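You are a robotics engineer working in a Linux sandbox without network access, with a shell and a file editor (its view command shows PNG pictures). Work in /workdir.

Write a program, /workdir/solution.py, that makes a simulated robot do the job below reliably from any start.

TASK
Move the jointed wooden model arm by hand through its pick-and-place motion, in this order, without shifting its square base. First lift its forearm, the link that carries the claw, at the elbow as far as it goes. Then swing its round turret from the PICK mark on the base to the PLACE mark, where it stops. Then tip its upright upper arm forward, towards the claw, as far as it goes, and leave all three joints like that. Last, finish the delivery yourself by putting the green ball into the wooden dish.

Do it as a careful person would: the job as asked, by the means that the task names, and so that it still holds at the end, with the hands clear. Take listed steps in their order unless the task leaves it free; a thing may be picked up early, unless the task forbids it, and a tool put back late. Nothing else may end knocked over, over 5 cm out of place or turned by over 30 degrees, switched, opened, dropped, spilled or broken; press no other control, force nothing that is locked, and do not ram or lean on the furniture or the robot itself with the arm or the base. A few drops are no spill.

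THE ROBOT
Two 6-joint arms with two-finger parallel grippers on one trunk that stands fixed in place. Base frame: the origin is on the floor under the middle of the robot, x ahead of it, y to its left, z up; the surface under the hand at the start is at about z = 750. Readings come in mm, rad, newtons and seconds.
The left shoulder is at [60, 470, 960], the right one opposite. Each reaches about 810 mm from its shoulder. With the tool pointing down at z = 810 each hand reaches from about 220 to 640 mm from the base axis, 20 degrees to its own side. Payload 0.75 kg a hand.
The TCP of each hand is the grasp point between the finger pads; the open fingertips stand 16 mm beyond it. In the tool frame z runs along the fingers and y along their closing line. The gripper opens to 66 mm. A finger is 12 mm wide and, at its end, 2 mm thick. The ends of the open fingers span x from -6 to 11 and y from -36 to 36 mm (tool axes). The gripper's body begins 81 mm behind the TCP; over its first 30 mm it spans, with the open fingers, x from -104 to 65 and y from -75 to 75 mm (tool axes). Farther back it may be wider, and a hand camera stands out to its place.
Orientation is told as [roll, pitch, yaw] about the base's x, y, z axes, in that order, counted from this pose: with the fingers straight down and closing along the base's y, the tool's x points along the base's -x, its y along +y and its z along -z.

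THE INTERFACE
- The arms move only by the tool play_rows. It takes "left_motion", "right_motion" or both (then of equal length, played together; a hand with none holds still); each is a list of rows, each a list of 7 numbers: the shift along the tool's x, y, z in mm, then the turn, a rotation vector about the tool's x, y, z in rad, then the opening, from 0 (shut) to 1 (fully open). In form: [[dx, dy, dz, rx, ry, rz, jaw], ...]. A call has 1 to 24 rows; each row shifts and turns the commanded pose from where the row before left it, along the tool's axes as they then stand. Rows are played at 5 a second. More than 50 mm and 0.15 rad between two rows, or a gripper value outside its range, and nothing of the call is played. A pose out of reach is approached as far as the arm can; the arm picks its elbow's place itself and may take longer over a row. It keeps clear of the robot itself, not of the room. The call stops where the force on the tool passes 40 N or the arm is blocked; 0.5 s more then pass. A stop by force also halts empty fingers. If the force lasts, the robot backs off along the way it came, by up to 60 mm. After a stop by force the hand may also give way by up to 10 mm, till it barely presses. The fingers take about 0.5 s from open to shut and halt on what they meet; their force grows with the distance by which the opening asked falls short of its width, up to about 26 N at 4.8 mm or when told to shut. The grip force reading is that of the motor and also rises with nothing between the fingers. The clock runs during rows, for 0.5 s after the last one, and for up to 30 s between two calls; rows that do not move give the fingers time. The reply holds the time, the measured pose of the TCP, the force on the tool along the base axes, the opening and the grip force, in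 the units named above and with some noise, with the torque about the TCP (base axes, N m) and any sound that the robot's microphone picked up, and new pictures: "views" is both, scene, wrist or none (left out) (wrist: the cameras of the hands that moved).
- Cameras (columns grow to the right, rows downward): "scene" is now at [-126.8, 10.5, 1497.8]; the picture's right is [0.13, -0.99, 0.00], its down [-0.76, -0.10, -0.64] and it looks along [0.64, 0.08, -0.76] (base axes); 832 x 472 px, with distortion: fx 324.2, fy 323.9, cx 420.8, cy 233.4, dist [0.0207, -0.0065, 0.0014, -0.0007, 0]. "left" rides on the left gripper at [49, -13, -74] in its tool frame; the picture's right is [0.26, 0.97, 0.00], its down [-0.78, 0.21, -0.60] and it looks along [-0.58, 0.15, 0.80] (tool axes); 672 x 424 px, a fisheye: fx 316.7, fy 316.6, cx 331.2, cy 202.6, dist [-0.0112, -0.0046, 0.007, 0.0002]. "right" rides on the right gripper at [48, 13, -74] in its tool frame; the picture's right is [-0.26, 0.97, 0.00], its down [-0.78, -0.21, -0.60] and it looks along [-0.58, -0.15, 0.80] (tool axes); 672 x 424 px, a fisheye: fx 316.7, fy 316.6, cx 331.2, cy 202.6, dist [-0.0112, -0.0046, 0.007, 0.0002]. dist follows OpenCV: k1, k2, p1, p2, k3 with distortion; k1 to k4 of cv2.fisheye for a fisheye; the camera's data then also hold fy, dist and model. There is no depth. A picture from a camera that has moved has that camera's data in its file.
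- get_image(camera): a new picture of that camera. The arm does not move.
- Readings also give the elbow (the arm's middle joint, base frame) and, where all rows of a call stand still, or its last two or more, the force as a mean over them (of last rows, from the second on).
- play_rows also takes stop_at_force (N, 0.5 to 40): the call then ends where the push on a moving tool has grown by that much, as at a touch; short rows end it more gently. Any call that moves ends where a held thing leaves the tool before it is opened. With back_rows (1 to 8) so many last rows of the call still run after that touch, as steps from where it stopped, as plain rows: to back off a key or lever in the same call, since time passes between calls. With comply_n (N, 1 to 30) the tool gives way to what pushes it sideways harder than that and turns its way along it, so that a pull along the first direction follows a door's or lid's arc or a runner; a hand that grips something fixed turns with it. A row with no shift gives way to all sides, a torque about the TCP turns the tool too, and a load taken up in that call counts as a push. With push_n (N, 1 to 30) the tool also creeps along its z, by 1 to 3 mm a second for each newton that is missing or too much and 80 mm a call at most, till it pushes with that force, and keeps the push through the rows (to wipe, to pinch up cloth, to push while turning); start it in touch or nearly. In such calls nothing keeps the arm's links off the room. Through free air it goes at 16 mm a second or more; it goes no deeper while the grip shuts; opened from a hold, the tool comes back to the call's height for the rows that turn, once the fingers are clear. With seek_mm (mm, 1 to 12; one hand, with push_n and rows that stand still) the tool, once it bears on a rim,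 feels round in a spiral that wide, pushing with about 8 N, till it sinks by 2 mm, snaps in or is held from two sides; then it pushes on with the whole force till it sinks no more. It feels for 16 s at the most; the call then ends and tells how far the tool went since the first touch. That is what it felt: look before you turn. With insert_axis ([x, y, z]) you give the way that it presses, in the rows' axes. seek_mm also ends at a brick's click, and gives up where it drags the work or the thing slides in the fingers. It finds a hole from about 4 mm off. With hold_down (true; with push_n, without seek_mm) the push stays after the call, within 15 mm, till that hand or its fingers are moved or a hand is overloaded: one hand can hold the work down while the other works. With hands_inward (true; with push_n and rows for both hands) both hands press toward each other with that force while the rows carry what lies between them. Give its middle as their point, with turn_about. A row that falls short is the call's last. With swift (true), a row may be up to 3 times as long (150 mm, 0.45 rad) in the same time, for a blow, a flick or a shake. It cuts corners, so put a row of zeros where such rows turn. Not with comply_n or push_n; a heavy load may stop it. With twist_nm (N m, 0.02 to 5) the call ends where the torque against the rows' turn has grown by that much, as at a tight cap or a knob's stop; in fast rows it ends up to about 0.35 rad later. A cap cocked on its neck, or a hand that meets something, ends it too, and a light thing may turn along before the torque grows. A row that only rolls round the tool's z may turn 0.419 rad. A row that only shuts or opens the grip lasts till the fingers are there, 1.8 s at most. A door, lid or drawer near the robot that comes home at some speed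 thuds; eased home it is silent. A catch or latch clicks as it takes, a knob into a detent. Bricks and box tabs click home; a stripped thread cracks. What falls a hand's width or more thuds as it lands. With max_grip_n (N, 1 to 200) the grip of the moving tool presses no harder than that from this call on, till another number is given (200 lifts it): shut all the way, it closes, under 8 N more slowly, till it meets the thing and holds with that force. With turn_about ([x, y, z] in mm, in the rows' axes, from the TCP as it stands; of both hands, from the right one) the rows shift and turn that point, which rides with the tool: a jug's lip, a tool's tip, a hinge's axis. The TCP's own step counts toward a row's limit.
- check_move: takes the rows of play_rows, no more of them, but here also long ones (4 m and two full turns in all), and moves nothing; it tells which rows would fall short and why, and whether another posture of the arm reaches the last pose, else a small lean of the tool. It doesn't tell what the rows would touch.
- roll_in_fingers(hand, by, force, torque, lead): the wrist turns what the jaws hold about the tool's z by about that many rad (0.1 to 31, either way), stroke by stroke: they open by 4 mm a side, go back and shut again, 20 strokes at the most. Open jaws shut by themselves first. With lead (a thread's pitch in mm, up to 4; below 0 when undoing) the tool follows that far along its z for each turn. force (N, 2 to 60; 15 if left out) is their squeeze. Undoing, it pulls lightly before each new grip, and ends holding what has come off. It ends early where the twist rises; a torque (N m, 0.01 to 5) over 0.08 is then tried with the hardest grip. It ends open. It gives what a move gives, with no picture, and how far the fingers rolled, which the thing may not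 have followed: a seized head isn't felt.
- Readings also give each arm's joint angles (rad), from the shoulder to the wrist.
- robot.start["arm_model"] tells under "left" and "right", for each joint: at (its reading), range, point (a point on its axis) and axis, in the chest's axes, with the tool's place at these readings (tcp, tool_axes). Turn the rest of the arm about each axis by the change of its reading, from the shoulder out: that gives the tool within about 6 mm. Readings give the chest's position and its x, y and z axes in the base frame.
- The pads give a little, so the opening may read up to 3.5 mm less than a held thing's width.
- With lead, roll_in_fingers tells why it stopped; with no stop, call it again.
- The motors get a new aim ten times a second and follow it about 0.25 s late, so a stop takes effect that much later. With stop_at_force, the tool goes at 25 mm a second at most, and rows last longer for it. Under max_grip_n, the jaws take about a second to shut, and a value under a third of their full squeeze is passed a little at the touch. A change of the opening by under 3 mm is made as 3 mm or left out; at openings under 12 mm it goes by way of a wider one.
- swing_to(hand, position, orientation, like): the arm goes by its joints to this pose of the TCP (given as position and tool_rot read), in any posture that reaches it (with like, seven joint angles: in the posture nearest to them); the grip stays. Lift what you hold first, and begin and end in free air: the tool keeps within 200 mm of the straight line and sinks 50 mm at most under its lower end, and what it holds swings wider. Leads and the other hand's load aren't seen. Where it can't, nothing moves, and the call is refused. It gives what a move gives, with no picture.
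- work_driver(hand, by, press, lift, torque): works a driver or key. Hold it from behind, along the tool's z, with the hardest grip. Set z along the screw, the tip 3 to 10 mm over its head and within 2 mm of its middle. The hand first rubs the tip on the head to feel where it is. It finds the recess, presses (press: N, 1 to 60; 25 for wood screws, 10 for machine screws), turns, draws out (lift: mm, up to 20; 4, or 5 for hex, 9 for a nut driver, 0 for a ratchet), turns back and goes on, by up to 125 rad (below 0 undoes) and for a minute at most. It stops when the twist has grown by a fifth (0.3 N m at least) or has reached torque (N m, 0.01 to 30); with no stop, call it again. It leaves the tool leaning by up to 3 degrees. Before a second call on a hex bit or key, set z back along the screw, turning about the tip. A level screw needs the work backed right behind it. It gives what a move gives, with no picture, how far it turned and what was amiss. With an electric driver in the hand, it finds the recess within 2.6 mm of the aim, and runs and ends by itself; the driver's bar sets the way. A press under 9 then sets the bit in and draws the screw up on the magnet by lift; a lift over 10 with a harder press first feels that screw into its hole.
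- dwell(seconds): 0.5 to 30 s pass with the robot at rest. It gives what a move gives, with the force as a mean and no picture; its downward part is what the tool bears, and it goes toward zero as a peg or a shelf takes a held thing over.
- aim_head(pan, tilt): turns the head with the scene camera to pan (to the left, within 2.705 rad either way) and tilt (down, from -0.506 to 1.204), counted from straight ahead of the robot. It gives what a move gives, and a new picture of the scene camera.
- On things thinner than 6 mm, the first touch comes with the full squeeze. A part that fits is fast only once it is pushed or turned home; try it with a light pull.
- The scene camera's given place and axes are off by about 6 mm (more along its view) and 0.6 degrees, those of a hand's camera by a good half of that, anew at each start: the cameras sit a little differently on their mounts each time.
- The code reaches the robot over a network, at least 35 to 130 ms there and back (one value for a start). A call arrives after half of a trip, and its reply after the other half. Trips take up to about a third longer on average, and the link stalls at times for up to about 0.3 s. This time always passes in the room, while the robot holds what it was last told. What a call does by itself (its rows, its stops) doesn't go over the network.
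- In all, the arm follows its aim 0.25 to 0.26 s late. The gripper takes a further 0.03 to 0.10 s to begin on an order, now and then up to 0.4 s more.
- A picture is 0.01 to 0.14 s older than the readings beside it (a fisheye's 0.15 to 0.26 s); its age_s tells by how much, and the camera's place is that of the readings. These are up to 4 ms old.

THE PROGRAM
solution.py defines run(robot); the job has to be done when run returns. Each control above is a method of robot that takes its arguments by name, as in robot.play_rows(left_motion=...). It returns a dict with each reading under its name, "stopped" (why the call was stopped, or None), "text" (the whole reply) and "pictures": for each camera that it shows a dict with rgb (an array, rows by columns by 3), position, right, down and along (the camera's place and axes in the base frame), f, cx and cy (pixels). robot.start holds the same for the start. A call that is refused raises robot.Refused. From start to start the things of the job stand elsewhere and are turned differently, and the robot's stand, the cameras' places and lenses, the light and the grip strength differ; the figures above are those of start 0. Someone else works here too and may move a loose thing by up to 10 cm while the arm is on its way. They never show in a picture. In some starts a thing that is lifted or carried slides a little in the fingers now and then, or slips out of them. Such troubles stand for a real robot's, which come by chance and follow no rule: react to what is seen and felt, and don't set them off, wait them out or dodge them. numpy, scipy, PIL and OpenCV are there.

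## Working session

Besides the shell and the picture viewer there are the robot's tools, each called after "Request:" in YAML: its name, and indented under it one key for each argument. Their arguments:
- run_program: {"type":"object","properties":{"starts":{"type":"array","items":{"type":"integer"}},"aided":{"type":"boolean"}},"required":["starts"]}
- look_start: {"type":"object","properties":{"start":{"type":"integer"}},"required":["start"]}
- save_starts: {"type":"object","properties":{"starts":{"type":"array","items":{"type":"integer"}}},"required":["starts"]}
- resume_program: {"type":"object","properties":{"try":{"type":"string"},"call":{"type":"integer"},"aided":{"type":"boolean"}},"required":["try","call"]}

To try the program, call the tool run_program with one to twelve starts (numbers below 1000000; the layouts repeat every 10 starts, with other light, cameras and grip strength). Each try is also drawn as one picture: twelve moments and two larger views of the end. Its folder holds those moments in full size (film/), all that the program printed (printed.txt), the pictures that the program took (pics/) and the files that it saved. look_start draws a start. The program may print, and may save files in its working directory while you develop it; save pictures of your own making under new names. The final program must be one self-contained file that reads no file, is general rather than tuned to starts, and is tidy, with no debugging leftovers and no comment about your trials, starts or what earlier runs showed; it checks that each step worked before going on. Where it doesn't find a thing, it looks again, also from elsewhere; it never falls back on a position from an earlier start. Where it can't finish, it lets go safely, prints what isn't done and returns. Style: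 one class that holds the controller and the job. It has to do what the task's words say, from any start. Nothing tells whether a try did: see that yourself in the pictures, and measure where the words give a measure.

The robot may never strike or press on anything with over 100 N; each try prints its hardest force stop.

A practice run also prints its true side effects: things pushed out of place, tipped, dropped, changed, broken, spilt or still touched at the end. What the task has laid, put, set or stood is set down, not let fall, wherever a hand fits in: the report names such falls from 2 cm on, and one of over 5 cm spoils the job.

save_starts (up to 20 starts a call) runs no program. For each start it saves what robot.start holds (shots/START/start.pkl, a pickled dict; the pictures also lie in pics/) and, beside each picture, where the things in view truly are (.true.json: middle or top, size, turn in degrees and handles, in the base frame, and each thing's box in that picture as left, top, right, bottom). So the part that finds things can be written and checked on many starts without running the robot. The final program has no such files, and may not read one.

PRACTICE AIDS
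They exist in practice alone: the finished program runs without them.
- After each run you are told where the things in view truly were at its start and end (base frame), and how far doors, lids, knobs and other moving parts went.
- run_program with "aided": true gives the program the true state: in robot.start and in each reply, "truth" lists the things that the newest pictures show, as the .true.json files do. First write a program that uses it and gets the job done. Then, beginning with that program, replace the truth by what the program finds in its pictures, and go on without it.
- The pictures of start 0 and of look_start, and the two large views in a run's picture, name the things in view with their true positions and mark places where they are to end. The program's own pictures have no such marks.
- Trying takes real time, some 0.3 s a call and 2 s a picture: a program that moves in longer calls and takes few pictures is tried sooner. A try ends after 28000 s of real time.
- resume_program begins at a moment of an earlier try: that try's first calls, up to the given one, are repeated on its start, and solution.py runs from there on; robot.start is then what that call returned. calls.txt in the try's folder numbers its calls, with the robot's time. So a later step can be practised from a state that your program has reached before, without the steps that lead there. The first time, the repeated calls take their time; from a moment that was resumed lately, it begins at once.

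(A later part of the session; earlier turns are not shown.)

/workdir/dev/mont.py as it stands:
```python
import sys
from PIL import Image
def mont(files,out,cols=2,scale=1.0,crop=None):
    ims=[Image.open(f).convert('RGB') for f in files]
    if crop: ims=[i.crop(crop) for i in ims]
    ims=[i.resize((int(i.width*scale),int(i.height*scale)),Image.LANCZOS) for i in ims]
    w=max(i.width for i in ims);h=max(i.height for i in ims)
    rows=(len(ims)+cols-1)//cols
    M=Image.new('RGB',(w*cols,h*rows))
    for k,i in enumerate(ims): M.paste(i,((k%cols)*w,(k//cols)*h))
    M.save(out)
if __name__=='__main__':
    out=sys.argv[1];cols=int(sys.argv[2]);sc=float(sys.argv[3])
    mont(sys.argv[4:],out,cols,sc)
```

View /workdir/view/a.png

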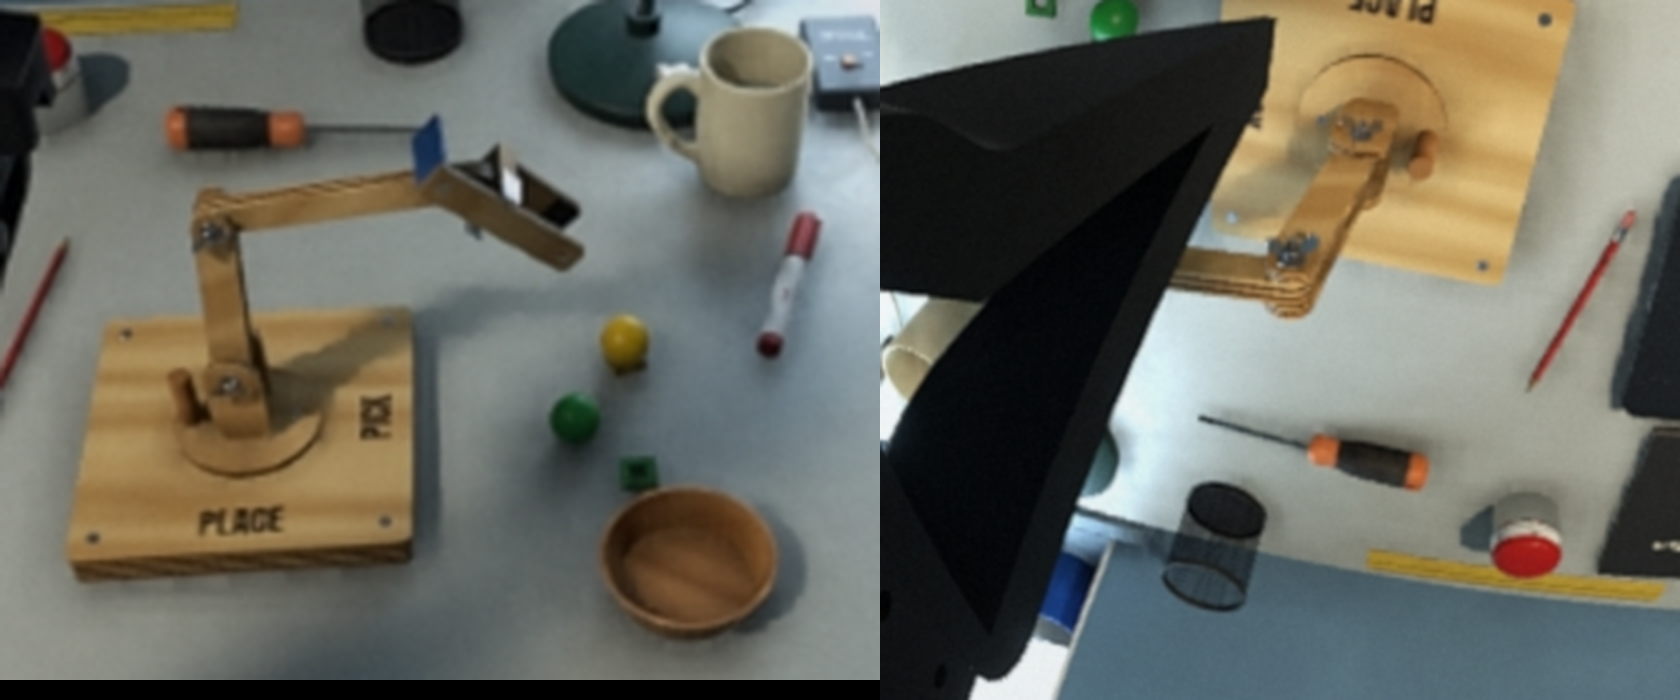

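```bash
cd /workdir; cat > dev/lib.py <<'E'
import numpy as np, pickle, cv2
from scipy.spatial.transform import Rotation as Rot
np.set_printoptions(precision=1, suppress=True, linewidth=160)
R0=np.diag([-1.,1,-1])
def rot_of(rpy): return Rot.from_euler('xyz',rpy).as_matrix()@R0
def rpy_of(R): return Rot.from_matrix(R@R0).as_euler('xyz')
def unit(v):
    v=np.asarray(v,float); return v/np.linalg.norm(v)
def frame(z,xhint):
    z=unit(z); x=np.asarray(xhint,float); x=unit(x-z*(x@z)); return np.c_[x,np.cross(z,x),z]
class Dev:
    def __init__(s,robot):
        s.r=robot; s.last=robot.start; s.n=0
        s.cmd={h:s.pose(h) for h in('left','right')}
        s.jaw={h:min(1,s.last[h+'_finger_gap']/66) for h in('left','right')}
        s.log=[]
    def pose(s,h): return np.array(s.last[h+'_position'],float),rot_of(s.last[h+'_tool_rot'])
    def show(s,h,tag=''):
        l=s.last
        print(tag,h,'t',l['time'],'p',np.array(l[h+'_position']),'cmd',s.cmd[h][0],'rpy',np.degrees(l[h+'_tool_rot']),'F',l[h+'_wrist_force'],'T',l[h+'_wrist_torque'],'gap',l[h+'_finger_gap'],l[h+'_grasp_force'],'q',l[h+'_joint angles'],'stop',l['stopped'])
    def rows(s,h,p,R=None,jaw=None,step=30,astep=0.12,n=None):
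        p0,Ra=s.cmd[h]; R=Ra if R is None else R; p=np.asarray(p,float)
        jaw=s.jaw[h] if jaw is None else jaw
        rv=Rot.from_matrix(Ra.T@R).as_rotvec()
        n=n or int(max(1,np.ceil(np.linalg.norm(p-p0)/step),np.ceil(np.linalg.norm(rv)/astep)))
        out=[];Rc=Ra
        for i in range(n):
            out.append([*map(float,Rc.T@(p-p0)/n),*map(float,rv/n),float(jaw)]); Rc=Rc@Rot.from_rotvec(rv/n).as_matrix()
        s.cmd[h]=(p,R); s.jaw[h]=jaw
        return out
    def go(s,h,p,R=None,jaw=None,step=30,astep=0.12,n=None,hold=0,**kw):
        rows=s.rows(h,p,R,jaw,step,astep,n); rows+=[[0,0,0,0,0,0,s.jaw[h]]]*hold
        for i in range(0,len(rows),24):
            s.last=s.r.play_rows(**{h+'_motion':rows[i:i+24]},**kw)
            if s.last['stopped']: print('STOP',s.last['stopped']); break
        return s.last
    def pic(s,cam,tag):
        s.last=s.r.get_image(camera=cam)
        d=dict(s.last); p=d['pictures'][cam]
        pickle.dump(d,open(f'{tag}_{cam}.pkl','wb'))
        return p
E
cat > dev/e1.py <<'E'
def run(robot):
    d=Dev(robot); h='left'
    d.show(h,'start')
    for i in range(3):
        d.go(h,d.cmd[h][0],hold=2); d.show(h,'zero')
    print(d.last['text'])
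    d.last=robot.aim_head(pan=0.1,tilt=0.8)
    print(d.last['text']); print(d.last.keys())
    B=np.array([540,160,0.])
    views=[((-130,20,1060),(0,0,-1),(-1,0,0)),
           ((-110,-90,1060),(0,0,-1),(-1,0,0)),
           ((-130,-90,1000),(0,0,-1),(-1,0,0)),
           ((-140,-170,1000),(0,0,-1),(-1,0,0)),
           ((-130,0,960),(0,0,-1),(-1,0,0)),
           ((-130,0,860),(0,0,-1),(-1,0,0)),
           ((-130,-80,900),(0.2,0,-1),(-1,0,0)),
           ((-150,0,1060),(0,0,-1),(-1,0,0)),
           ((-20,130,1060),(0,0,-1),(0,1,0)),
           ((0,130,950),(0,0,-1),(0,1,0)),
           ((0,130,860),(0,0,-1),(0,1,0)),
           ((0,130,1060),(0,0,-1),(0,1,0)),
           ((0,-20,1060),(0,-0.3,-1),(0,1,0)),
           ]
    for k,(p,z,x) in enumerate(views):
        d.go(h,B+p,frame(z,x),hold=2); d.show(h,f'v{k}')
        d.pic(h,f'v{k}')
    print(d.last['text'])
E
cat dev/lib.py dev/e1.py > solution.py
```

```text
(no output)
```

Request:
run_program:
  starts: [4]
  aided: true

```text
start 4: the program ran to its end; ended at 31 s after 30 calls; force stops 0; side effects: none; picture: runs/002_start4/film.png
truly, at the start (base frame, mm): wooden forearm middle [543.0, 46.0, 946.0], turned to 21.9 degrees (shut 0.0, open 50.0); wooden turret middle [540.0, 163.0, 791.0], turned to 0.0 degrees (shut 0.0, open 90.0); wooden upper arm middle [540.0, 155.0, 884.0], turned to 25.0 degrees (shut 0.0, open 25.0); green ball middle [536.0, -43.0, 766.0], turned 37.0 degrees; wooden dish top [415.0, -101.0, 754.0], turned 56.0 degrees; upper wing nut middle [523.0, 150.0, 939.0], turned to -0.0 degrees (shut 0.0, open -180.0); cardboard chute middle [555.0, -706.0, 792.0], turned -90.0 degrees; blue claw tab middle [525.0, 3.0, 952.0], turned to -6.0 degrees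 (shut -6.0, open 16.0); lower wing nut middle [517.0, 160.0, 830.0], turned to 0.0 degrees (shut 0.0, open -180.0); lamp shade middle [564.0, -351.0, 1126.0], turned to -1.2 degrees (shut 0.0, open -35.0); wooden arm middle [540.0, 160.0, 762.0], turned -90.0 degrees; duct tape roll middle [682.0, -694.0, 777.0], turned -90.0 degrees; computer mouse middle [610.0, -875.0, 766.0], turned -98.0 degrees
truly, at the end (base frame, mm): wooden forearm middle [543.0, 46.0, 946.0], turned to 21.9 degrees (shut 0.0, open 50.0); wooden turret middle [540.0, 163.0, 791.0], turned to 0.0 degrees (shut 0.0, open 90.0); wooden upper arm middle [540.0, 155.0, 884.0], turned to 25.0 degrees (shut 0.0, open 25.0); green ball middle [536.0, -43.0, 766.0], turned 37.0 degrees; wooden dish top [415.0, -101.0, 754.0], turned 56.0 degrees; upper wing nut middle [523.0, 150.0, 939.0], turned to -0.0 degrees (shut 0.0, open -180.0); blue claw tab middle [525.0, 3.0, 952.0], turned to -6.0 degrees (shut -6.0, open 16.0); lower wing nut middle [517.0, 160.0, 830.0], turned to 0.0 degrees (shut 0.0, open -180.0); wooden arm middle [540.0, 160.0, 762.0], turned -90.0 degrees; kitchen scale tare button middle [549.0, 388.0, 769.0], slid to -0.0 (shut 0.0, open 2.0); pencil middle [660.0, 320.0, 754.0], turned -10.0 degrees; cardboard chute middle [555.0, -706.0, 792.0], turned -90.0 degrees; lamp shade middle [564.0, -351.0, 1126.0], turned to -1.2 degrees (shut 0.0, open -35.0); yellow ball middle [600.0, -80.0, 770.0], turned -90.0 degrees; kitchen scale middle [630.0, 450.0, 759.0], turned -85.0 degrees; green ball seat middle [500.0, -80.0, 752.0], turned -90.0 degrees
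truly, parts that move: wooden forearm turns from 0 (shut) to 50 (open) degrees: 21.9 at the start, 21.9 to 21.9 on the way, 21.9 at the end; wooden turret turns from 0 (shut) to 90 (open) degrees: 0 at the start, 0 to 0 on the way, 0 at the end; wooden upper arm turns from 0 (shut) to 25 (open) degrees: 25 at the start, 25 to 25 on the way, 25 at the end; upper wing nut turns from 0 (shut) to -180 (open) degrees: -0 at the start, -0 to -0 on the way, -0 at the end; blue claw tab turns from -6 (shut) to 16 (open) degrees: -6 at the start, -6 to -6 on the way, -6 at the end; lower wing nut turns from 0 (shut) to -180 (open) degrees: 0 at the start, 0 to 0 on the way, 0 at the end; lamp shade turns from 0 (shut) to -35 (open) degrees: -1.2 at the start, -1.2 to -1.2 on the way, -1.2 at the end; kitchen scale tare button slides from 0 (shut) to 2 (open) mm: -0 at the start, -0 to -0 on the way, -0 at the end
7, 10.1, -5.5] T [0.29, 0.36, 0.0] gap 65.9 0.1 q [0.693, 0.333, 0.0, 1.114, 0.002, 1.7, 0.689] stop None
v1 left t 8.3 p [ 425.9   92.3 1059. ] cmd [ 430.   70. 1060.] rpy [ 0.1  0.1 -0.1] F [-6.4, 7.8, -2.1] T [-0.33, -0.28, -0.02] gap 65.9 0.0 q [0.801, 0.829, 0.0, 0.253, 0.0, 2.061, 0.798] stop None
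v2 left t 10.1 p [407.5  90.2 985.4] cmd [ 410.   70. 1000.] rpy [ 1.1  1.  -0.1] F [19.8, -21.5, 5.5] T [0.29, 0.38, -0.05] gap 65.9 0.0 q [0.831, 0.609, 0.0, 0.918, 0.0, 1.642, 0.827] stop None
v3 left t 11.4 p [ 397.5   27.6 1002.5] cmd [ 400.  -10. 1000.] rpy [-0.4 -0.4 -0.2] F [-8.9, 11.7, -2.5] T [-0.34, -0.14, -0.06] gap 65.9 0.1 q [0.92, 0.918, 0.0, 0.288, -0.002, 1.927, 0.915] stop None
v4 left t 13.7 p [405.8 196.3 947.2] cmd [410. 160. 960.] rpy [ 1.   1.3 -0.2] F [15.3, -12.8, 1.4] T [0.29, 0.35, 0.03] gap 65.9 0.2 q [0.67, 0.342, 0.0, 1.485, 0.002, 1.344, 0.665] stop None
v5 left t 15.6 p [407.9 195.2 864.4] cmd [410. 160. 860.] rpy [-0.4 -0.4 -0.1] F [3.4, -1.8, 6.5] T [0.29, 0.34, -0.05] gap 65.9 0.0 q [0.668, 0.428, 0.0, 1.646, 0.0, 1.059, 0.665] stop None
v6 left t 17.2 p [405.9 118.4 900. ] cmd [410.  80. 900.] rpy [ -0.4 -11.3   0. ] F [-12.0, 14.3, -1.4] T [-0.4, -0.18, -0.1] gap 65.9 0.0 q [0.852, 0.456, 0.0, 1.48, -0.162, 1.075, 0.916] stop None
v7 left t 19.5 p [ 387.4  195.5 1045.9] cmd [ 390.  160. 1060.] rpy [ 0.9  1.4 -0.2] F [-0.8, -0.4, -8.1] T [-0.2, -0.41, 0.01] gap 65.9 0.0 q [0.696, 0.255, 0.0, 1.283, 0.003, 1.634, 0.693] stop None
v8 left t 23.4 p [ 515.5  325.9 1059.5] cmd [ 520.  290. 1060.] rpy [  0.1  -0.6 -90. ] F [-21.3, 6.6, -10.6] T [-0.08, -0.46, 0.02] gap 65.9 0.0 q [0.304, 0.44, 0.0, 0.955, 0.009, 1.744, -1.267] stop None
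v9 left t 25.2 p [536.  324.8 953.7] cmd [540. 290. 950.] rpy [  0.5  -0.7 -90. ] F [2.9, -2.1, 6.3] T [0.2, 0.44, 0.01] gap 65.9 0.1 q [0.293, 0.51, 0.0, 1.194, 0.009, 1.429, -1.281] stop None
v10 left t 26.9 p [537.5 324.5 863.4] cmd [540. 290. 860.] rpy [  0.3  -0.7 -90. ] F [3.4, -0.8, 5.4] T [0.23, 0.43, 0.0] gap 65.9 0.0 q [0.291, 0.6, 0.0, 1.349, 0.009, 1.183, -1.283] stop None
v11 left t 29.3 p [ 535.4  325.9 1058.9] cmd [ 540.  290. 1060.] rpy [  0.1  -0.6 -90.2] F [-25.3, 7.8, -11.9] T [-0.08, -0.46, 0.01] gap 65.9 0.0 q [0.29, 0.536, 0.0, 0.794, 0.009, 1.806, -1.283] stop None
v12 left t 31.4 p [ 536.4  179.2 1051.1] cmd [ 540.  140. 1060.] rpy [ -1.5 -16.2 -89.4] F [-8.0, 4.4, -1.7] T [0.04, -0.12, 0.05] gap 65.9 0.0 q [0.454, 0.855, 0.0, 0.264, 0.279, 1.904, -1.002] stop None
taken
```

```bash
cd /workdir; ls runs/002_start4 runs/002_start4/*/ | head -90; head -c 6000 runs/002_start4/printed.txt; cat runs/002_start4/calls.txt | head
```

```text
runs/002_start4:
calls.txt
film
film.png
pics
printed.txt
solution.py
v0_left.pkl
v10_left.pkl
v11_left.pkl
v12_left.pkl
v1_left.pkl
v2_left.pkl
v3_left.pkl
v4_left.pkl
v5_left.pkl
v6_left.pkl
v7_left.pkl
v8_left.pkl
v9_left.pkl

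runs/002_start4/film/:
00_0s.png
01_5s.png
02_5s.png
03_10s.png
04_10s.png
05_16s.png
06_16s.png
07_23s.png
08_23s.png
09_29s.png
10_29s.png
11_31s.png

runs/002_start4/pics/:
000_left.json
000_left.png
000_right.json
000_right.png
000_scene.json
000_scene.png
004_scene.json
004_scene.png
006_left.json
006_left.png
008_left.json
008_left.png
011_left.json
011_left.png
013_left.json
013_left.png
015_left.json
015_left.png
018_left.json
018_left.png
020_left.json
020_left.png
022_left.json
022_left.png
025_left.json
025_left.png
027_left.json
027_left.png
029_left.json
029_left.png
032_left.json
032_left.png
034_left.json
034_left.png
start left t 0.0 p [ 289.4  204.7 1114.8] cmd [ 289.4  204.7 1114.8] rpy [0.4 0.2 0. ] F [0.0, -1.2, 0.1] T [0.0, 0.04, 0.0] gap 65.9 0.1 q [0.859, -0.009, 0.0, 1.398, -0.002, 1.759, 0.857] stop None
zero left t 1.2 p [ 289.2  204.9 1114.9] cmd [ 289.4  204.7 1114.8] rpy [0.4 0.3 0. ] F [-3.7, 3.7, -5.1] T [-0.33, -0.29, -0.04] gap 65.9 0.0 q [0.859, -0.009, 0.0, 1.398, 0.0, 1.761, 0.857] stop None
zero left t 2.3 p [ 289.2  204.9 1115. ] cmd [ 289.4  204.7 1114.8] rpy [0.4 0.3 0. ] F [-3.3, 2.1, -3.9] T [-0.34, -0.24, 0.02] gap 65.9 0.1 q [0.859, -0.009, 0.0, 1.398, 0.0, 1.761, 0.857] stop None
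zero left t 3.5 p [ 289.2  204.9 1115.1] cmd [ 289.4  204.7 1114.8] rpy [0.4 0.3 0. ] F [-2.4, 2.9, -3.7] T [-0.31, -0.25, -0.01] gap 65.9 0.0 q [0.859, -0.009, 0.0, 1.396, 0.0, 1.763, 0.857] stop None
time: 3.5
left_position: [289.2, 204.9, 1115.1]
left_tool_rot: [0.007, 0.005, 0.0]
left_wrist_force: [-2.4, 2.9, -3.7]
left_mean force: [-2.51, 2.47, -3.83]
left_wrist_torque: [-0.31, -0.25, -0.01]
left_finger_gap: 65.9
left_grasp_force: 0.0
left_joint angles: [0.859, -0.009, 0.0, 1.396, 0.0, 1.763, 0.857]
left_elbow: [97.1, 426.9, 1259.8]
right_position: [370.0, -662.0, 1074.7]
right_tool_rot: [0.017, 0.03, 0.0]
right_wrist_force: [0.9, -0.2, 0.9]
right_mean force: [1.15, -0.73, 1.24]
right_wrist_torque: [0.03, 0.17, -0.03]
right_finger_gap: 65.9
right_grasp_force: 0.1
right_joint angles: [-0.553, 0.042, 0.0, 1.471, -0.002, 1.663, -0.555]
right_elbow: [121.0, -508.0, 1257.0]
left joints allow a turn about the tool's z of: [3.84, -2.094]
chest position: [-0.0, -0.1, 959.8]
chest axes: [[1.0, 0.0, 0.0], [0.0, 1.0, 0.0], [0.0, 0.0, 1.0]]
head pan, tilt: [-0.075, 0.895]
time: 4.7
left_position: [289.2, 204.9, 1115.1]
left_tool_rot: [0.007, 0.005, 0.0]
left_wrist_force: [-1.3, 2.3, -3.1]
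left_wrist_torque: [-0.32, -0.24, 0.01]
left_finger_gap: 65.9
left_grasp_force: 0.1
left_joint angles: [0.859, -0.009, 0.0, 1.396, -0.002, 1.763, 0.857]
left_elbow: [97.1, 426.9, 1259.8]
right_position: [370.0, -662.0, 1074.6]
right_tool_rot: [0.017, 0.03, 0.0]
right_wrist_force: [0.9, -0.6, 1.5]
right_wrist_torque: [0.06, 0.17, 0.0]
right_finger_gap: 65.9
right_grasp_force: 0.1
right_joint angles: [-0.553, 0.042, 0.0, 1.471, -0.002, 1.663, -0.555]
right_elbow: [121.0, -508.0, 1257.0]
chest position: [-0.0, -0.1, 959.8]
chest axes: [[1.0, 0.0, 0.0], [0.0, 1.0, 0.0], [0.0, 0.0, 1.0]]
head pan, tilt: [0.099, 0.799]
dict_keys(['stopped', 'text', 'time', 'left_position', 'left_tool_rot', 'left_wrist_force', 'left_wrist_torque', 'left_finger_gap', 'left_grasp_force', 'left_joint angles', 'left_elbow', 'right_position', 'right_tool_rot', 'right_wrist_force', 'right_wrist_torque', 'right_finger_gap', 'right_grasp_force', 'right_joint angles', 'right_elbow', 'chest position', 'chest axes', 'head pan, tilt', 'truth', 'pictures'])
v0 left t 6.7 p [ 406.7  181.2 1061.3] cmd [ 410.  180. 1060.] rpy [ 0.1  0.3 -0.2] F [-11.7, 10.1, -5.5] T [0.29, 0.36, 0.0] gap 65.9 0.1 q [0.693, 0.333, 0.0, 1.114, 0.002, 1.7, 0.689] stop None
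v1 left t 8.3 p [ 425.9   92.3 1059. ] cmd [ 430.   70. 1060.] rpy [ 0.1  0.1 -0.1] F [-6.4, 7.8, -2.1] T [-0.33, -0.28, -0.02] gap 65.9 0.0 q [0.801, 0.829, 0.0, 0.253, 0.0, 2.061, 0.798] stop None
v2 left t 10.1 p [407.5  90.2 985.4] cmd [ 410.   70. 1000.] rpy [ 1.1  1.  -0.1] F [19.8, -21.5, 5.5] T [0.29, 0.38, -0.05] gap 65.9 0.0 q [0.831, 0.609, 0.0, 0.918, 0.0, 1.642, 0.827] stop None
v3 left t 11.4 p [ 397.5   27.6 1002.5] cmd [ 400.  -10. 1000.] rpy [-0.4 -0.4 -0.2] F [-8.9, 11.7, -2.5] T [-0.34, -0.14, -0.06] gap 65.9 0.1 q [0.92, 0.918, 0.0, 0.288, -0.002, 1.927, 0.915] stop None
v4 left t 13.7 p [405.8 196.3 947.2] cmd [410. 160. 960.] rpy [ 1.   1.3 -0.2] F [15.3, -12.8, 1.4] T [0.29, 0.35, 0.03] gap 65.9 0.2 q [0.67, 0.342, 0.0, 1.485, 0.002, 1.344, 0.665] stop None
v5 left t 15.6 p [407.9 195.2 864.4] cmd [410. 160. 860.] rpy [-0.4 -0.4 -0.1] F [3.4, -1.8, 6.5] T [0.29, 0.34, -0.05] gap 65.9 0.0 q [0.668, 0.428, 0.0, 1.646, 0.0, 1.059, 0.665] stop None
v6 left t 17.2 p [405.9 118.4 900. ] cmd [410.  80. 900.] rpy [ -0.4 -11.3   0. ] F [-12.0, 14.3, -1.4] T [-0.4, -0.18, -0.1] gap 65.9 0.0 q [0.852, 0.456, 0.0, 1.48, -0.162, 1.075, 0.916] stop None
v7 left t 19.5 p [ 387.4  195.5 1045.9] cmd [ 390.  160. 1060.] rpy [ 0.9  1.4 -0.2] F [-0.8, -0.4, -8.1] T [-0.2, -0.41, 0.01] gap 65.9 0.0 q [0.696, 0.255, 0.0, 1.283, 0.003, 1.634, 0.693] stop None
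v8 left t 23.4 p [ 515.5  325.9 1059.5] cmd [ 520.  290. 1060.] rpy [  0.1  -0.6 -90. ] F [-21.3, 6.6, -10.6] T [-0.08, -0.46, 0.02] gap 65.9 0.0 q [0.304, 0.44, 0.0, 0.955, 0.009, 1.744, -1.267] stop None
v9 left t 25.2 p [536.  324.8 953.7] cmd [540. 290. 950.] rpy [  0.5  -0.7 -90. ] F [2.9, -2.1, 6.3] T [0.2, 0.44, 0.01] gap 65.9 0.1 q [0.293, 0.51, 0.0, 1.194, 0.009, 1.429, -1.281] stop None
v10 left t 26.9 p [537.5 324.5 863.4] cmd [540. 290. 860.] rpy [  0.3  -0.7 -90. ] F [3.4, -0.8, 5.4] T [0.23, 0.43, 0.0] gap 65.9 0.0 q [0.291, 0.6, 0.0, 1.349, 0.009, 1.183, -1.283] stop None
v11 left t 29.3 p [ 535.4  325.9 1058.9] cmd [ 540.  290. 1060.] rpy [  0.1  -0.6 -90.2] F [-25.3, 7.8, -11.9] T [-0.08, -0.46, 0.01] gap 65.9 0.0 q [0.29, 0.536, 0.0, 0.794, 0.009, 1.806, -1.283] stop None
v12 left t 31.4 p [ 536.4  179.2 1051.1] cmd [ 540.  140. 1060.] rpy [ -1.5 -16.2 -89.4] F [-8.0, 4.4, -1.7] T [0.04, -0.12, 0.05] gap 65.9 0.0 q [0.454, 0.855, 0.0, 0.264, 0.279, 1.904, -1.002] stop None
taken
1 1.2 s play_rows
2 2.3 s play_rows
3 3.5 s play_rows
4 4.7 s aim_head
5 6.7 s play_rows
6 6.8 s get_image
7 8.3 s play_rows
8 8.4 s get_image
9 10.1 s play_rows
10 10.2 s get_image
```

View /workdir/runs/002_start4/film.png

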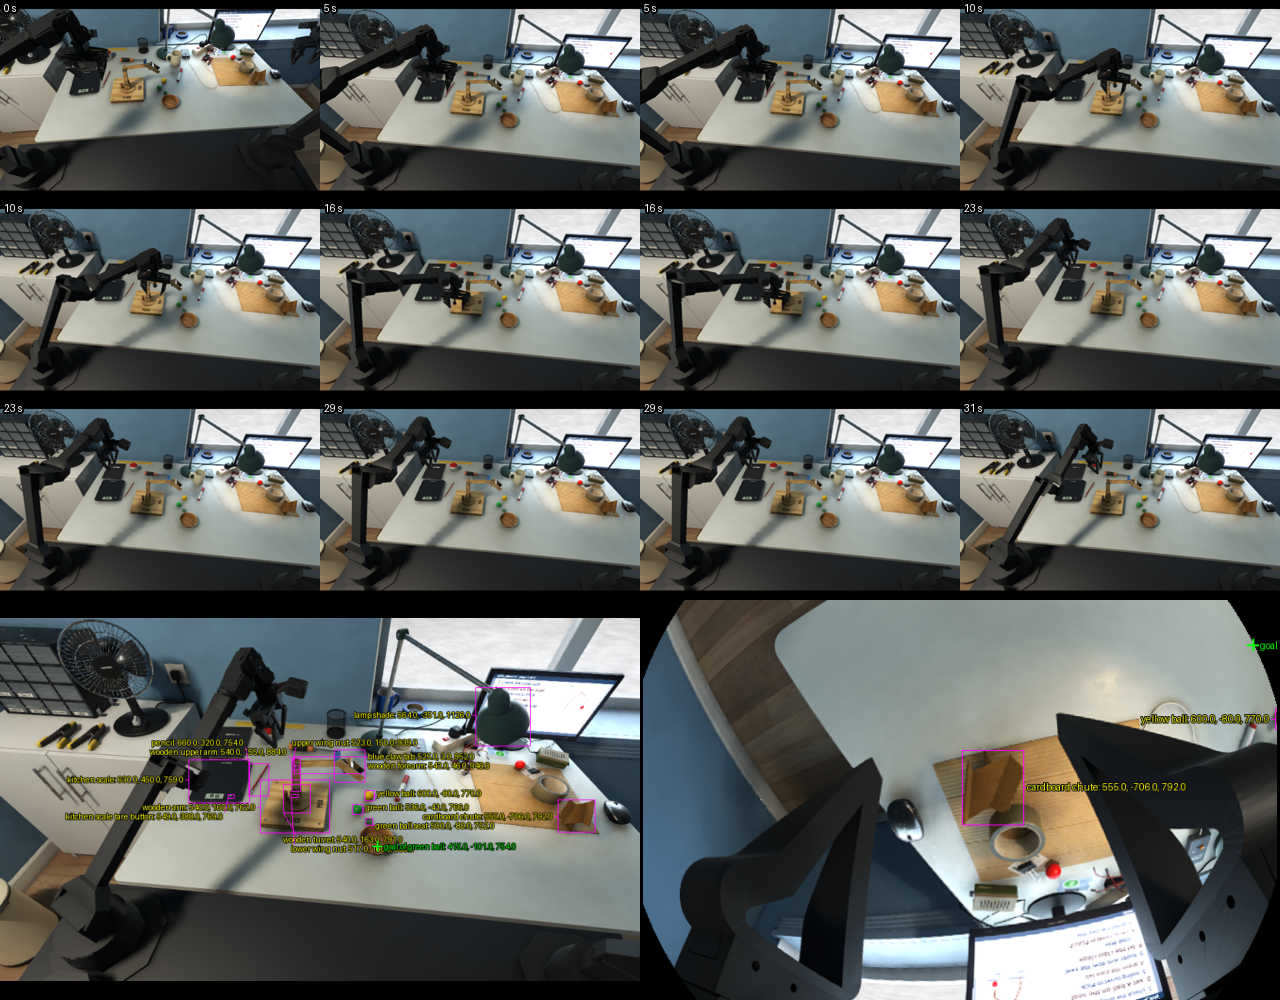

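```bash
cd /workdir; P=runs/002_start4/pics; python3 dev/mont.py view/a.png 2 1.3 $P/{006,008,011,013,015,018}_left.png; python3 dev/mont.py view/b.png 2 1.3 $P/{020,025,027,029,032,034}_left.png
```

```text
(no output)
```

View /workdir/view/a.png

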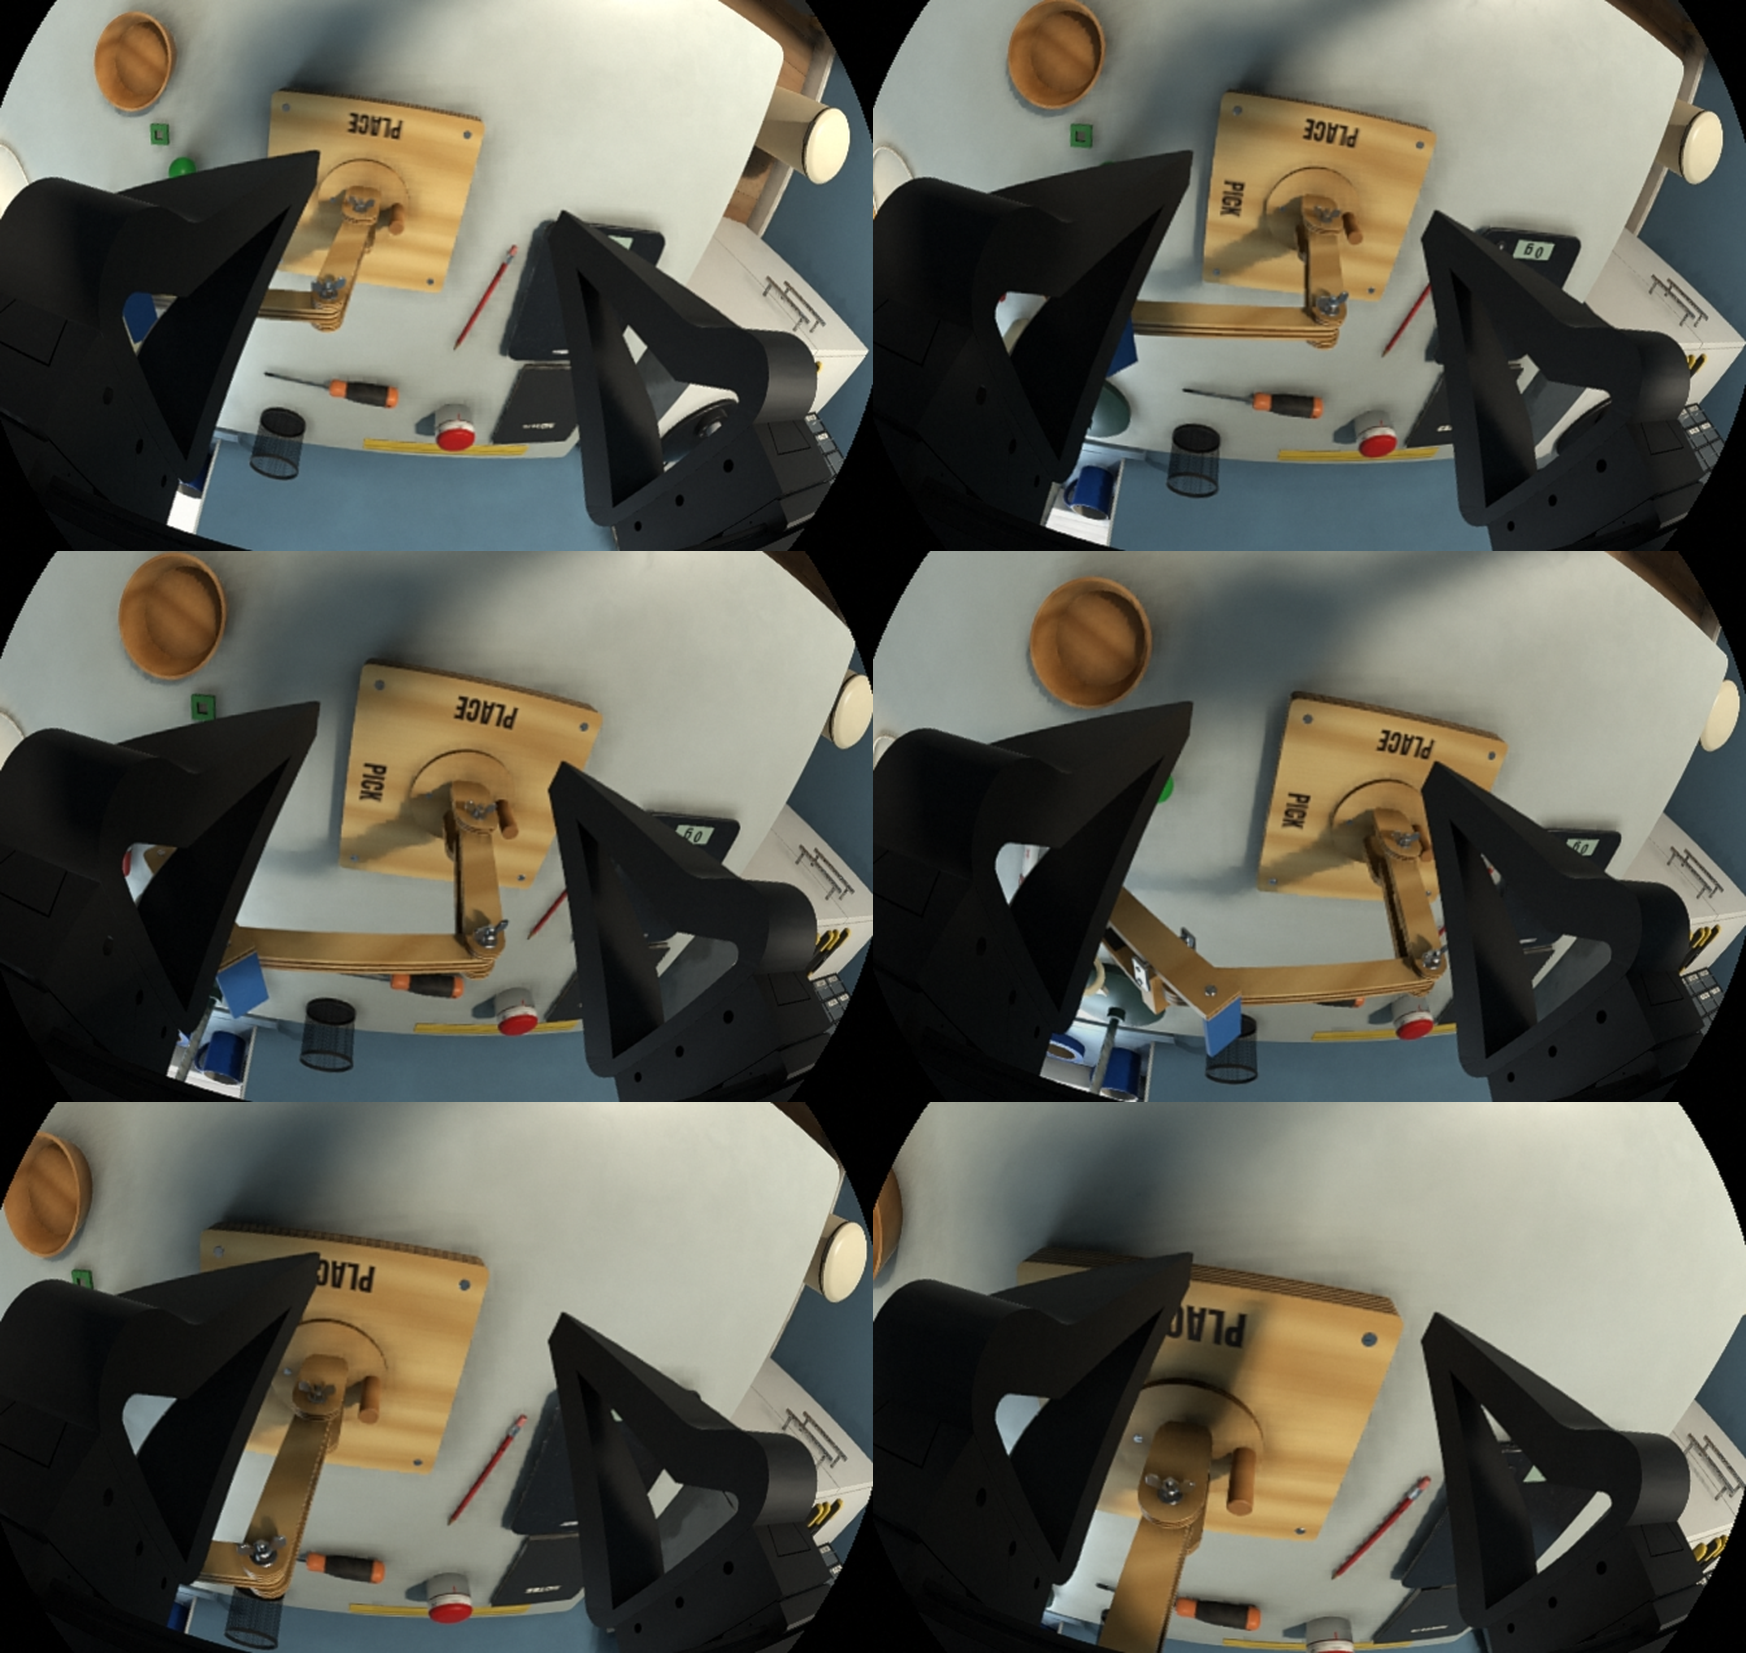

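View /workdir/view/b.png

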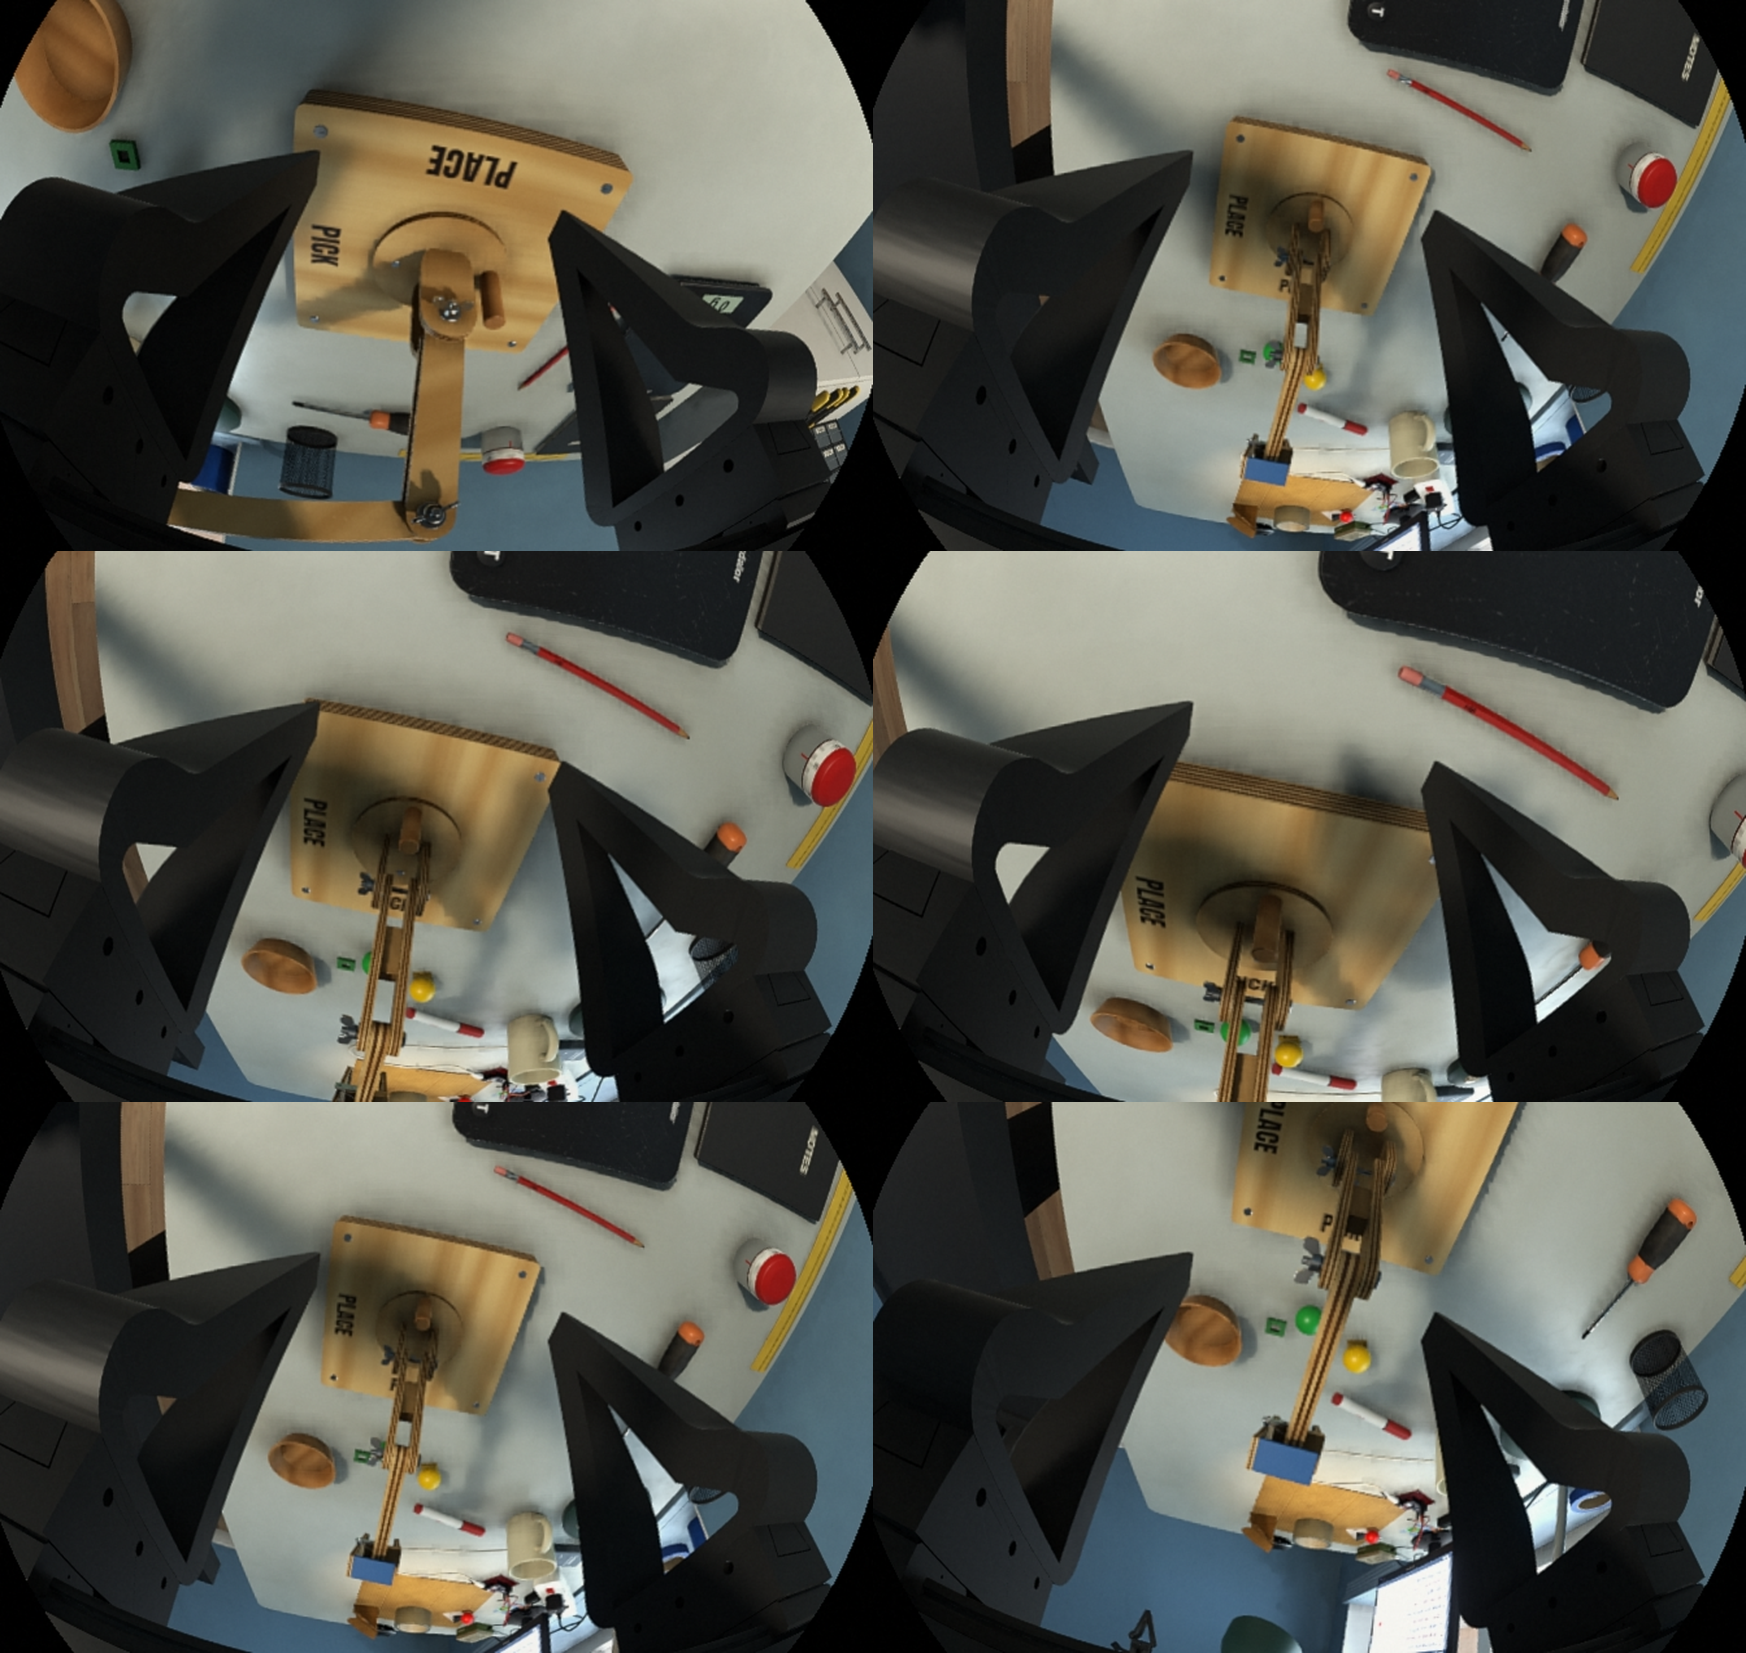

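```bash
cd /workdir; cat > dev/cam.py <<'E'
import numpy as np, cv2, pickle, json
from scipy.spatial.transform import Rotation as Rot
from scipy.optimize import least_squares
np.set_printoptions(precision=2, suppress=True, linewidth=160)
class Cam:
    def __init__(s,p):
        s.rgb=p['rgb']; s.p=np.array(p['position'],float)
        s.R=Rot.from_matrix(np.c_[p['right'],p['down'],p['along']]).as_matrix()
        s.f=np.array([p['f'],p.get('fy',p['f'])]); s.c=np.array([p['cx'],p['cy']]); s.k=np.array(p['dist'],float); s.fish=p['model']=='fisheye'
    def proj(s,P,R=None,p=None):
        R=s.R if R is None else R; p=s.p if p is None else p
        X=(np.asarray(P,float)-p)@R; k=s.k
        if s.fish:
            r=np.hypot(X[...,0],X[...,1])+1e-9; t=np.arctan2(r,X[...,2]); t2=t*t
            d=t*(1+t2*(k[0]+t2*(k[1]+t2*(k[2]+t2*k[3]))))
            return X[...,:2]*(d/r)[...,None]*s.f+s.c
        x=X[...,0]/X[...,2]; y=X[...,1]/X[...,2]; r2=x*x+y*y; g=1+r2*(k[0]+r2*(k[1]+r2*k[4]))
        return np.stack([x*g+2*k[2]*x*y+k[3]*(r2+2*x*x),y*g+k[2]*(r2+2*y*y)+2*k[3]*x*y],-1)*s.f+s.c
def load(f):
    from PIL import Image
    d=json.load(open(f[:-4]+'.json')); d['rgb']=np.array(Image.open(f).convert('RGB')); return d
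E
cat > dev/g1.py <<'E'
import sys; sys.path.insert(0,'dev')
from cam import *
from PIL import Image
from scipy.ndimage import map_coordinates
P='runs/002_start4/pics/'
# screws by eye in the montage (scale 1.3), order: near-right(-x,-y), near-left(-x,+y), far-left(+x,+y), far-right(+x,-y)
S={'008':[(1238-873,111),(1420-873,145),(1371-873,291),(1217-873,272)],
'011':[(380,685-551),(584,727-551),(521,878-551),(355,858-551)],
'020':[(321,131),(607,188),(513,344),(315,318)],
'032':[(333,1377-1102),(347,1238-1102),(522,1275-1102),(476,1406-1102)],
'025':[(1222-873,278),(1239-873,139),(1413-873,177),(1367-873,306)]}
Rm=Rot.from_euler('z',-90,degrees=True).as_matrix(); B=np.array([540,160,750.])
for k,uv in S.items():
    c=Cam(load(P+k+'_left.png')); uv=(np.array(uv)+.5)/1.3-.5
    for a in (84,):
        W=B+np.array([[-a,-a,24],[-a,a,24],[a,a,24],[a,-a,24]])
        f=lambda x:(c.proj(W,Rot.from_rotvec(x[:3]).as_matrix()@c.R,c.p+x[3:]*100)-uv).ravel()
        r=least_squares(f,np.zeros(6)); print(k,np.degrees(r.x[:3]),r.x[3:]*100,np.abs(r.fun).max())
    c.R=Rot.from_rotvec(r.x[:3]).as_matrix()@c.R; c.p=c.p+r.x[3:]*100
    g=np.arange(-120,120,1/3); X,Y=np.meshgrid(g,-g)
    W=np.stack([X,Y,0*X+24],-1)@Rm.T+B
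    m=c.proj(W).astype(np.float32)
    im=cv2.remap(c.rgb,m[...,0],m[...,1],cv2.INTER_CUBIC)
    for v in(-100,100):
        i=int((v+120)*3); im[i,::4]=(255,0,0); im[::4,i]=(255,0,0)
    Image.fromarray(im).save(f'view/r{k}.png')
E
python3 dev/g1.py; python3 dev/mont.py view/a.png 2 1 view/r011.png view/r025.png
```

```text
008 [ 3.36  4.63 -3.08] [ 2.64 11.06 -5.73] 0.3916094848846967
011 [ 1.19  2.15 -2.87] [ 6.89  4.46 11.63] 0.209739928073418
020 [ 2.46  2.54 -2.47] [3.82 7.65 4.51] 0.34986663103478577
032 [ 0.61  3.81 -3.09] [6.77 3.25 1.85] 0.19588633840483283
025 [ 0.35  4.25 -3.86] [13.06  4.63  0.26] 0.9563084026667639
```

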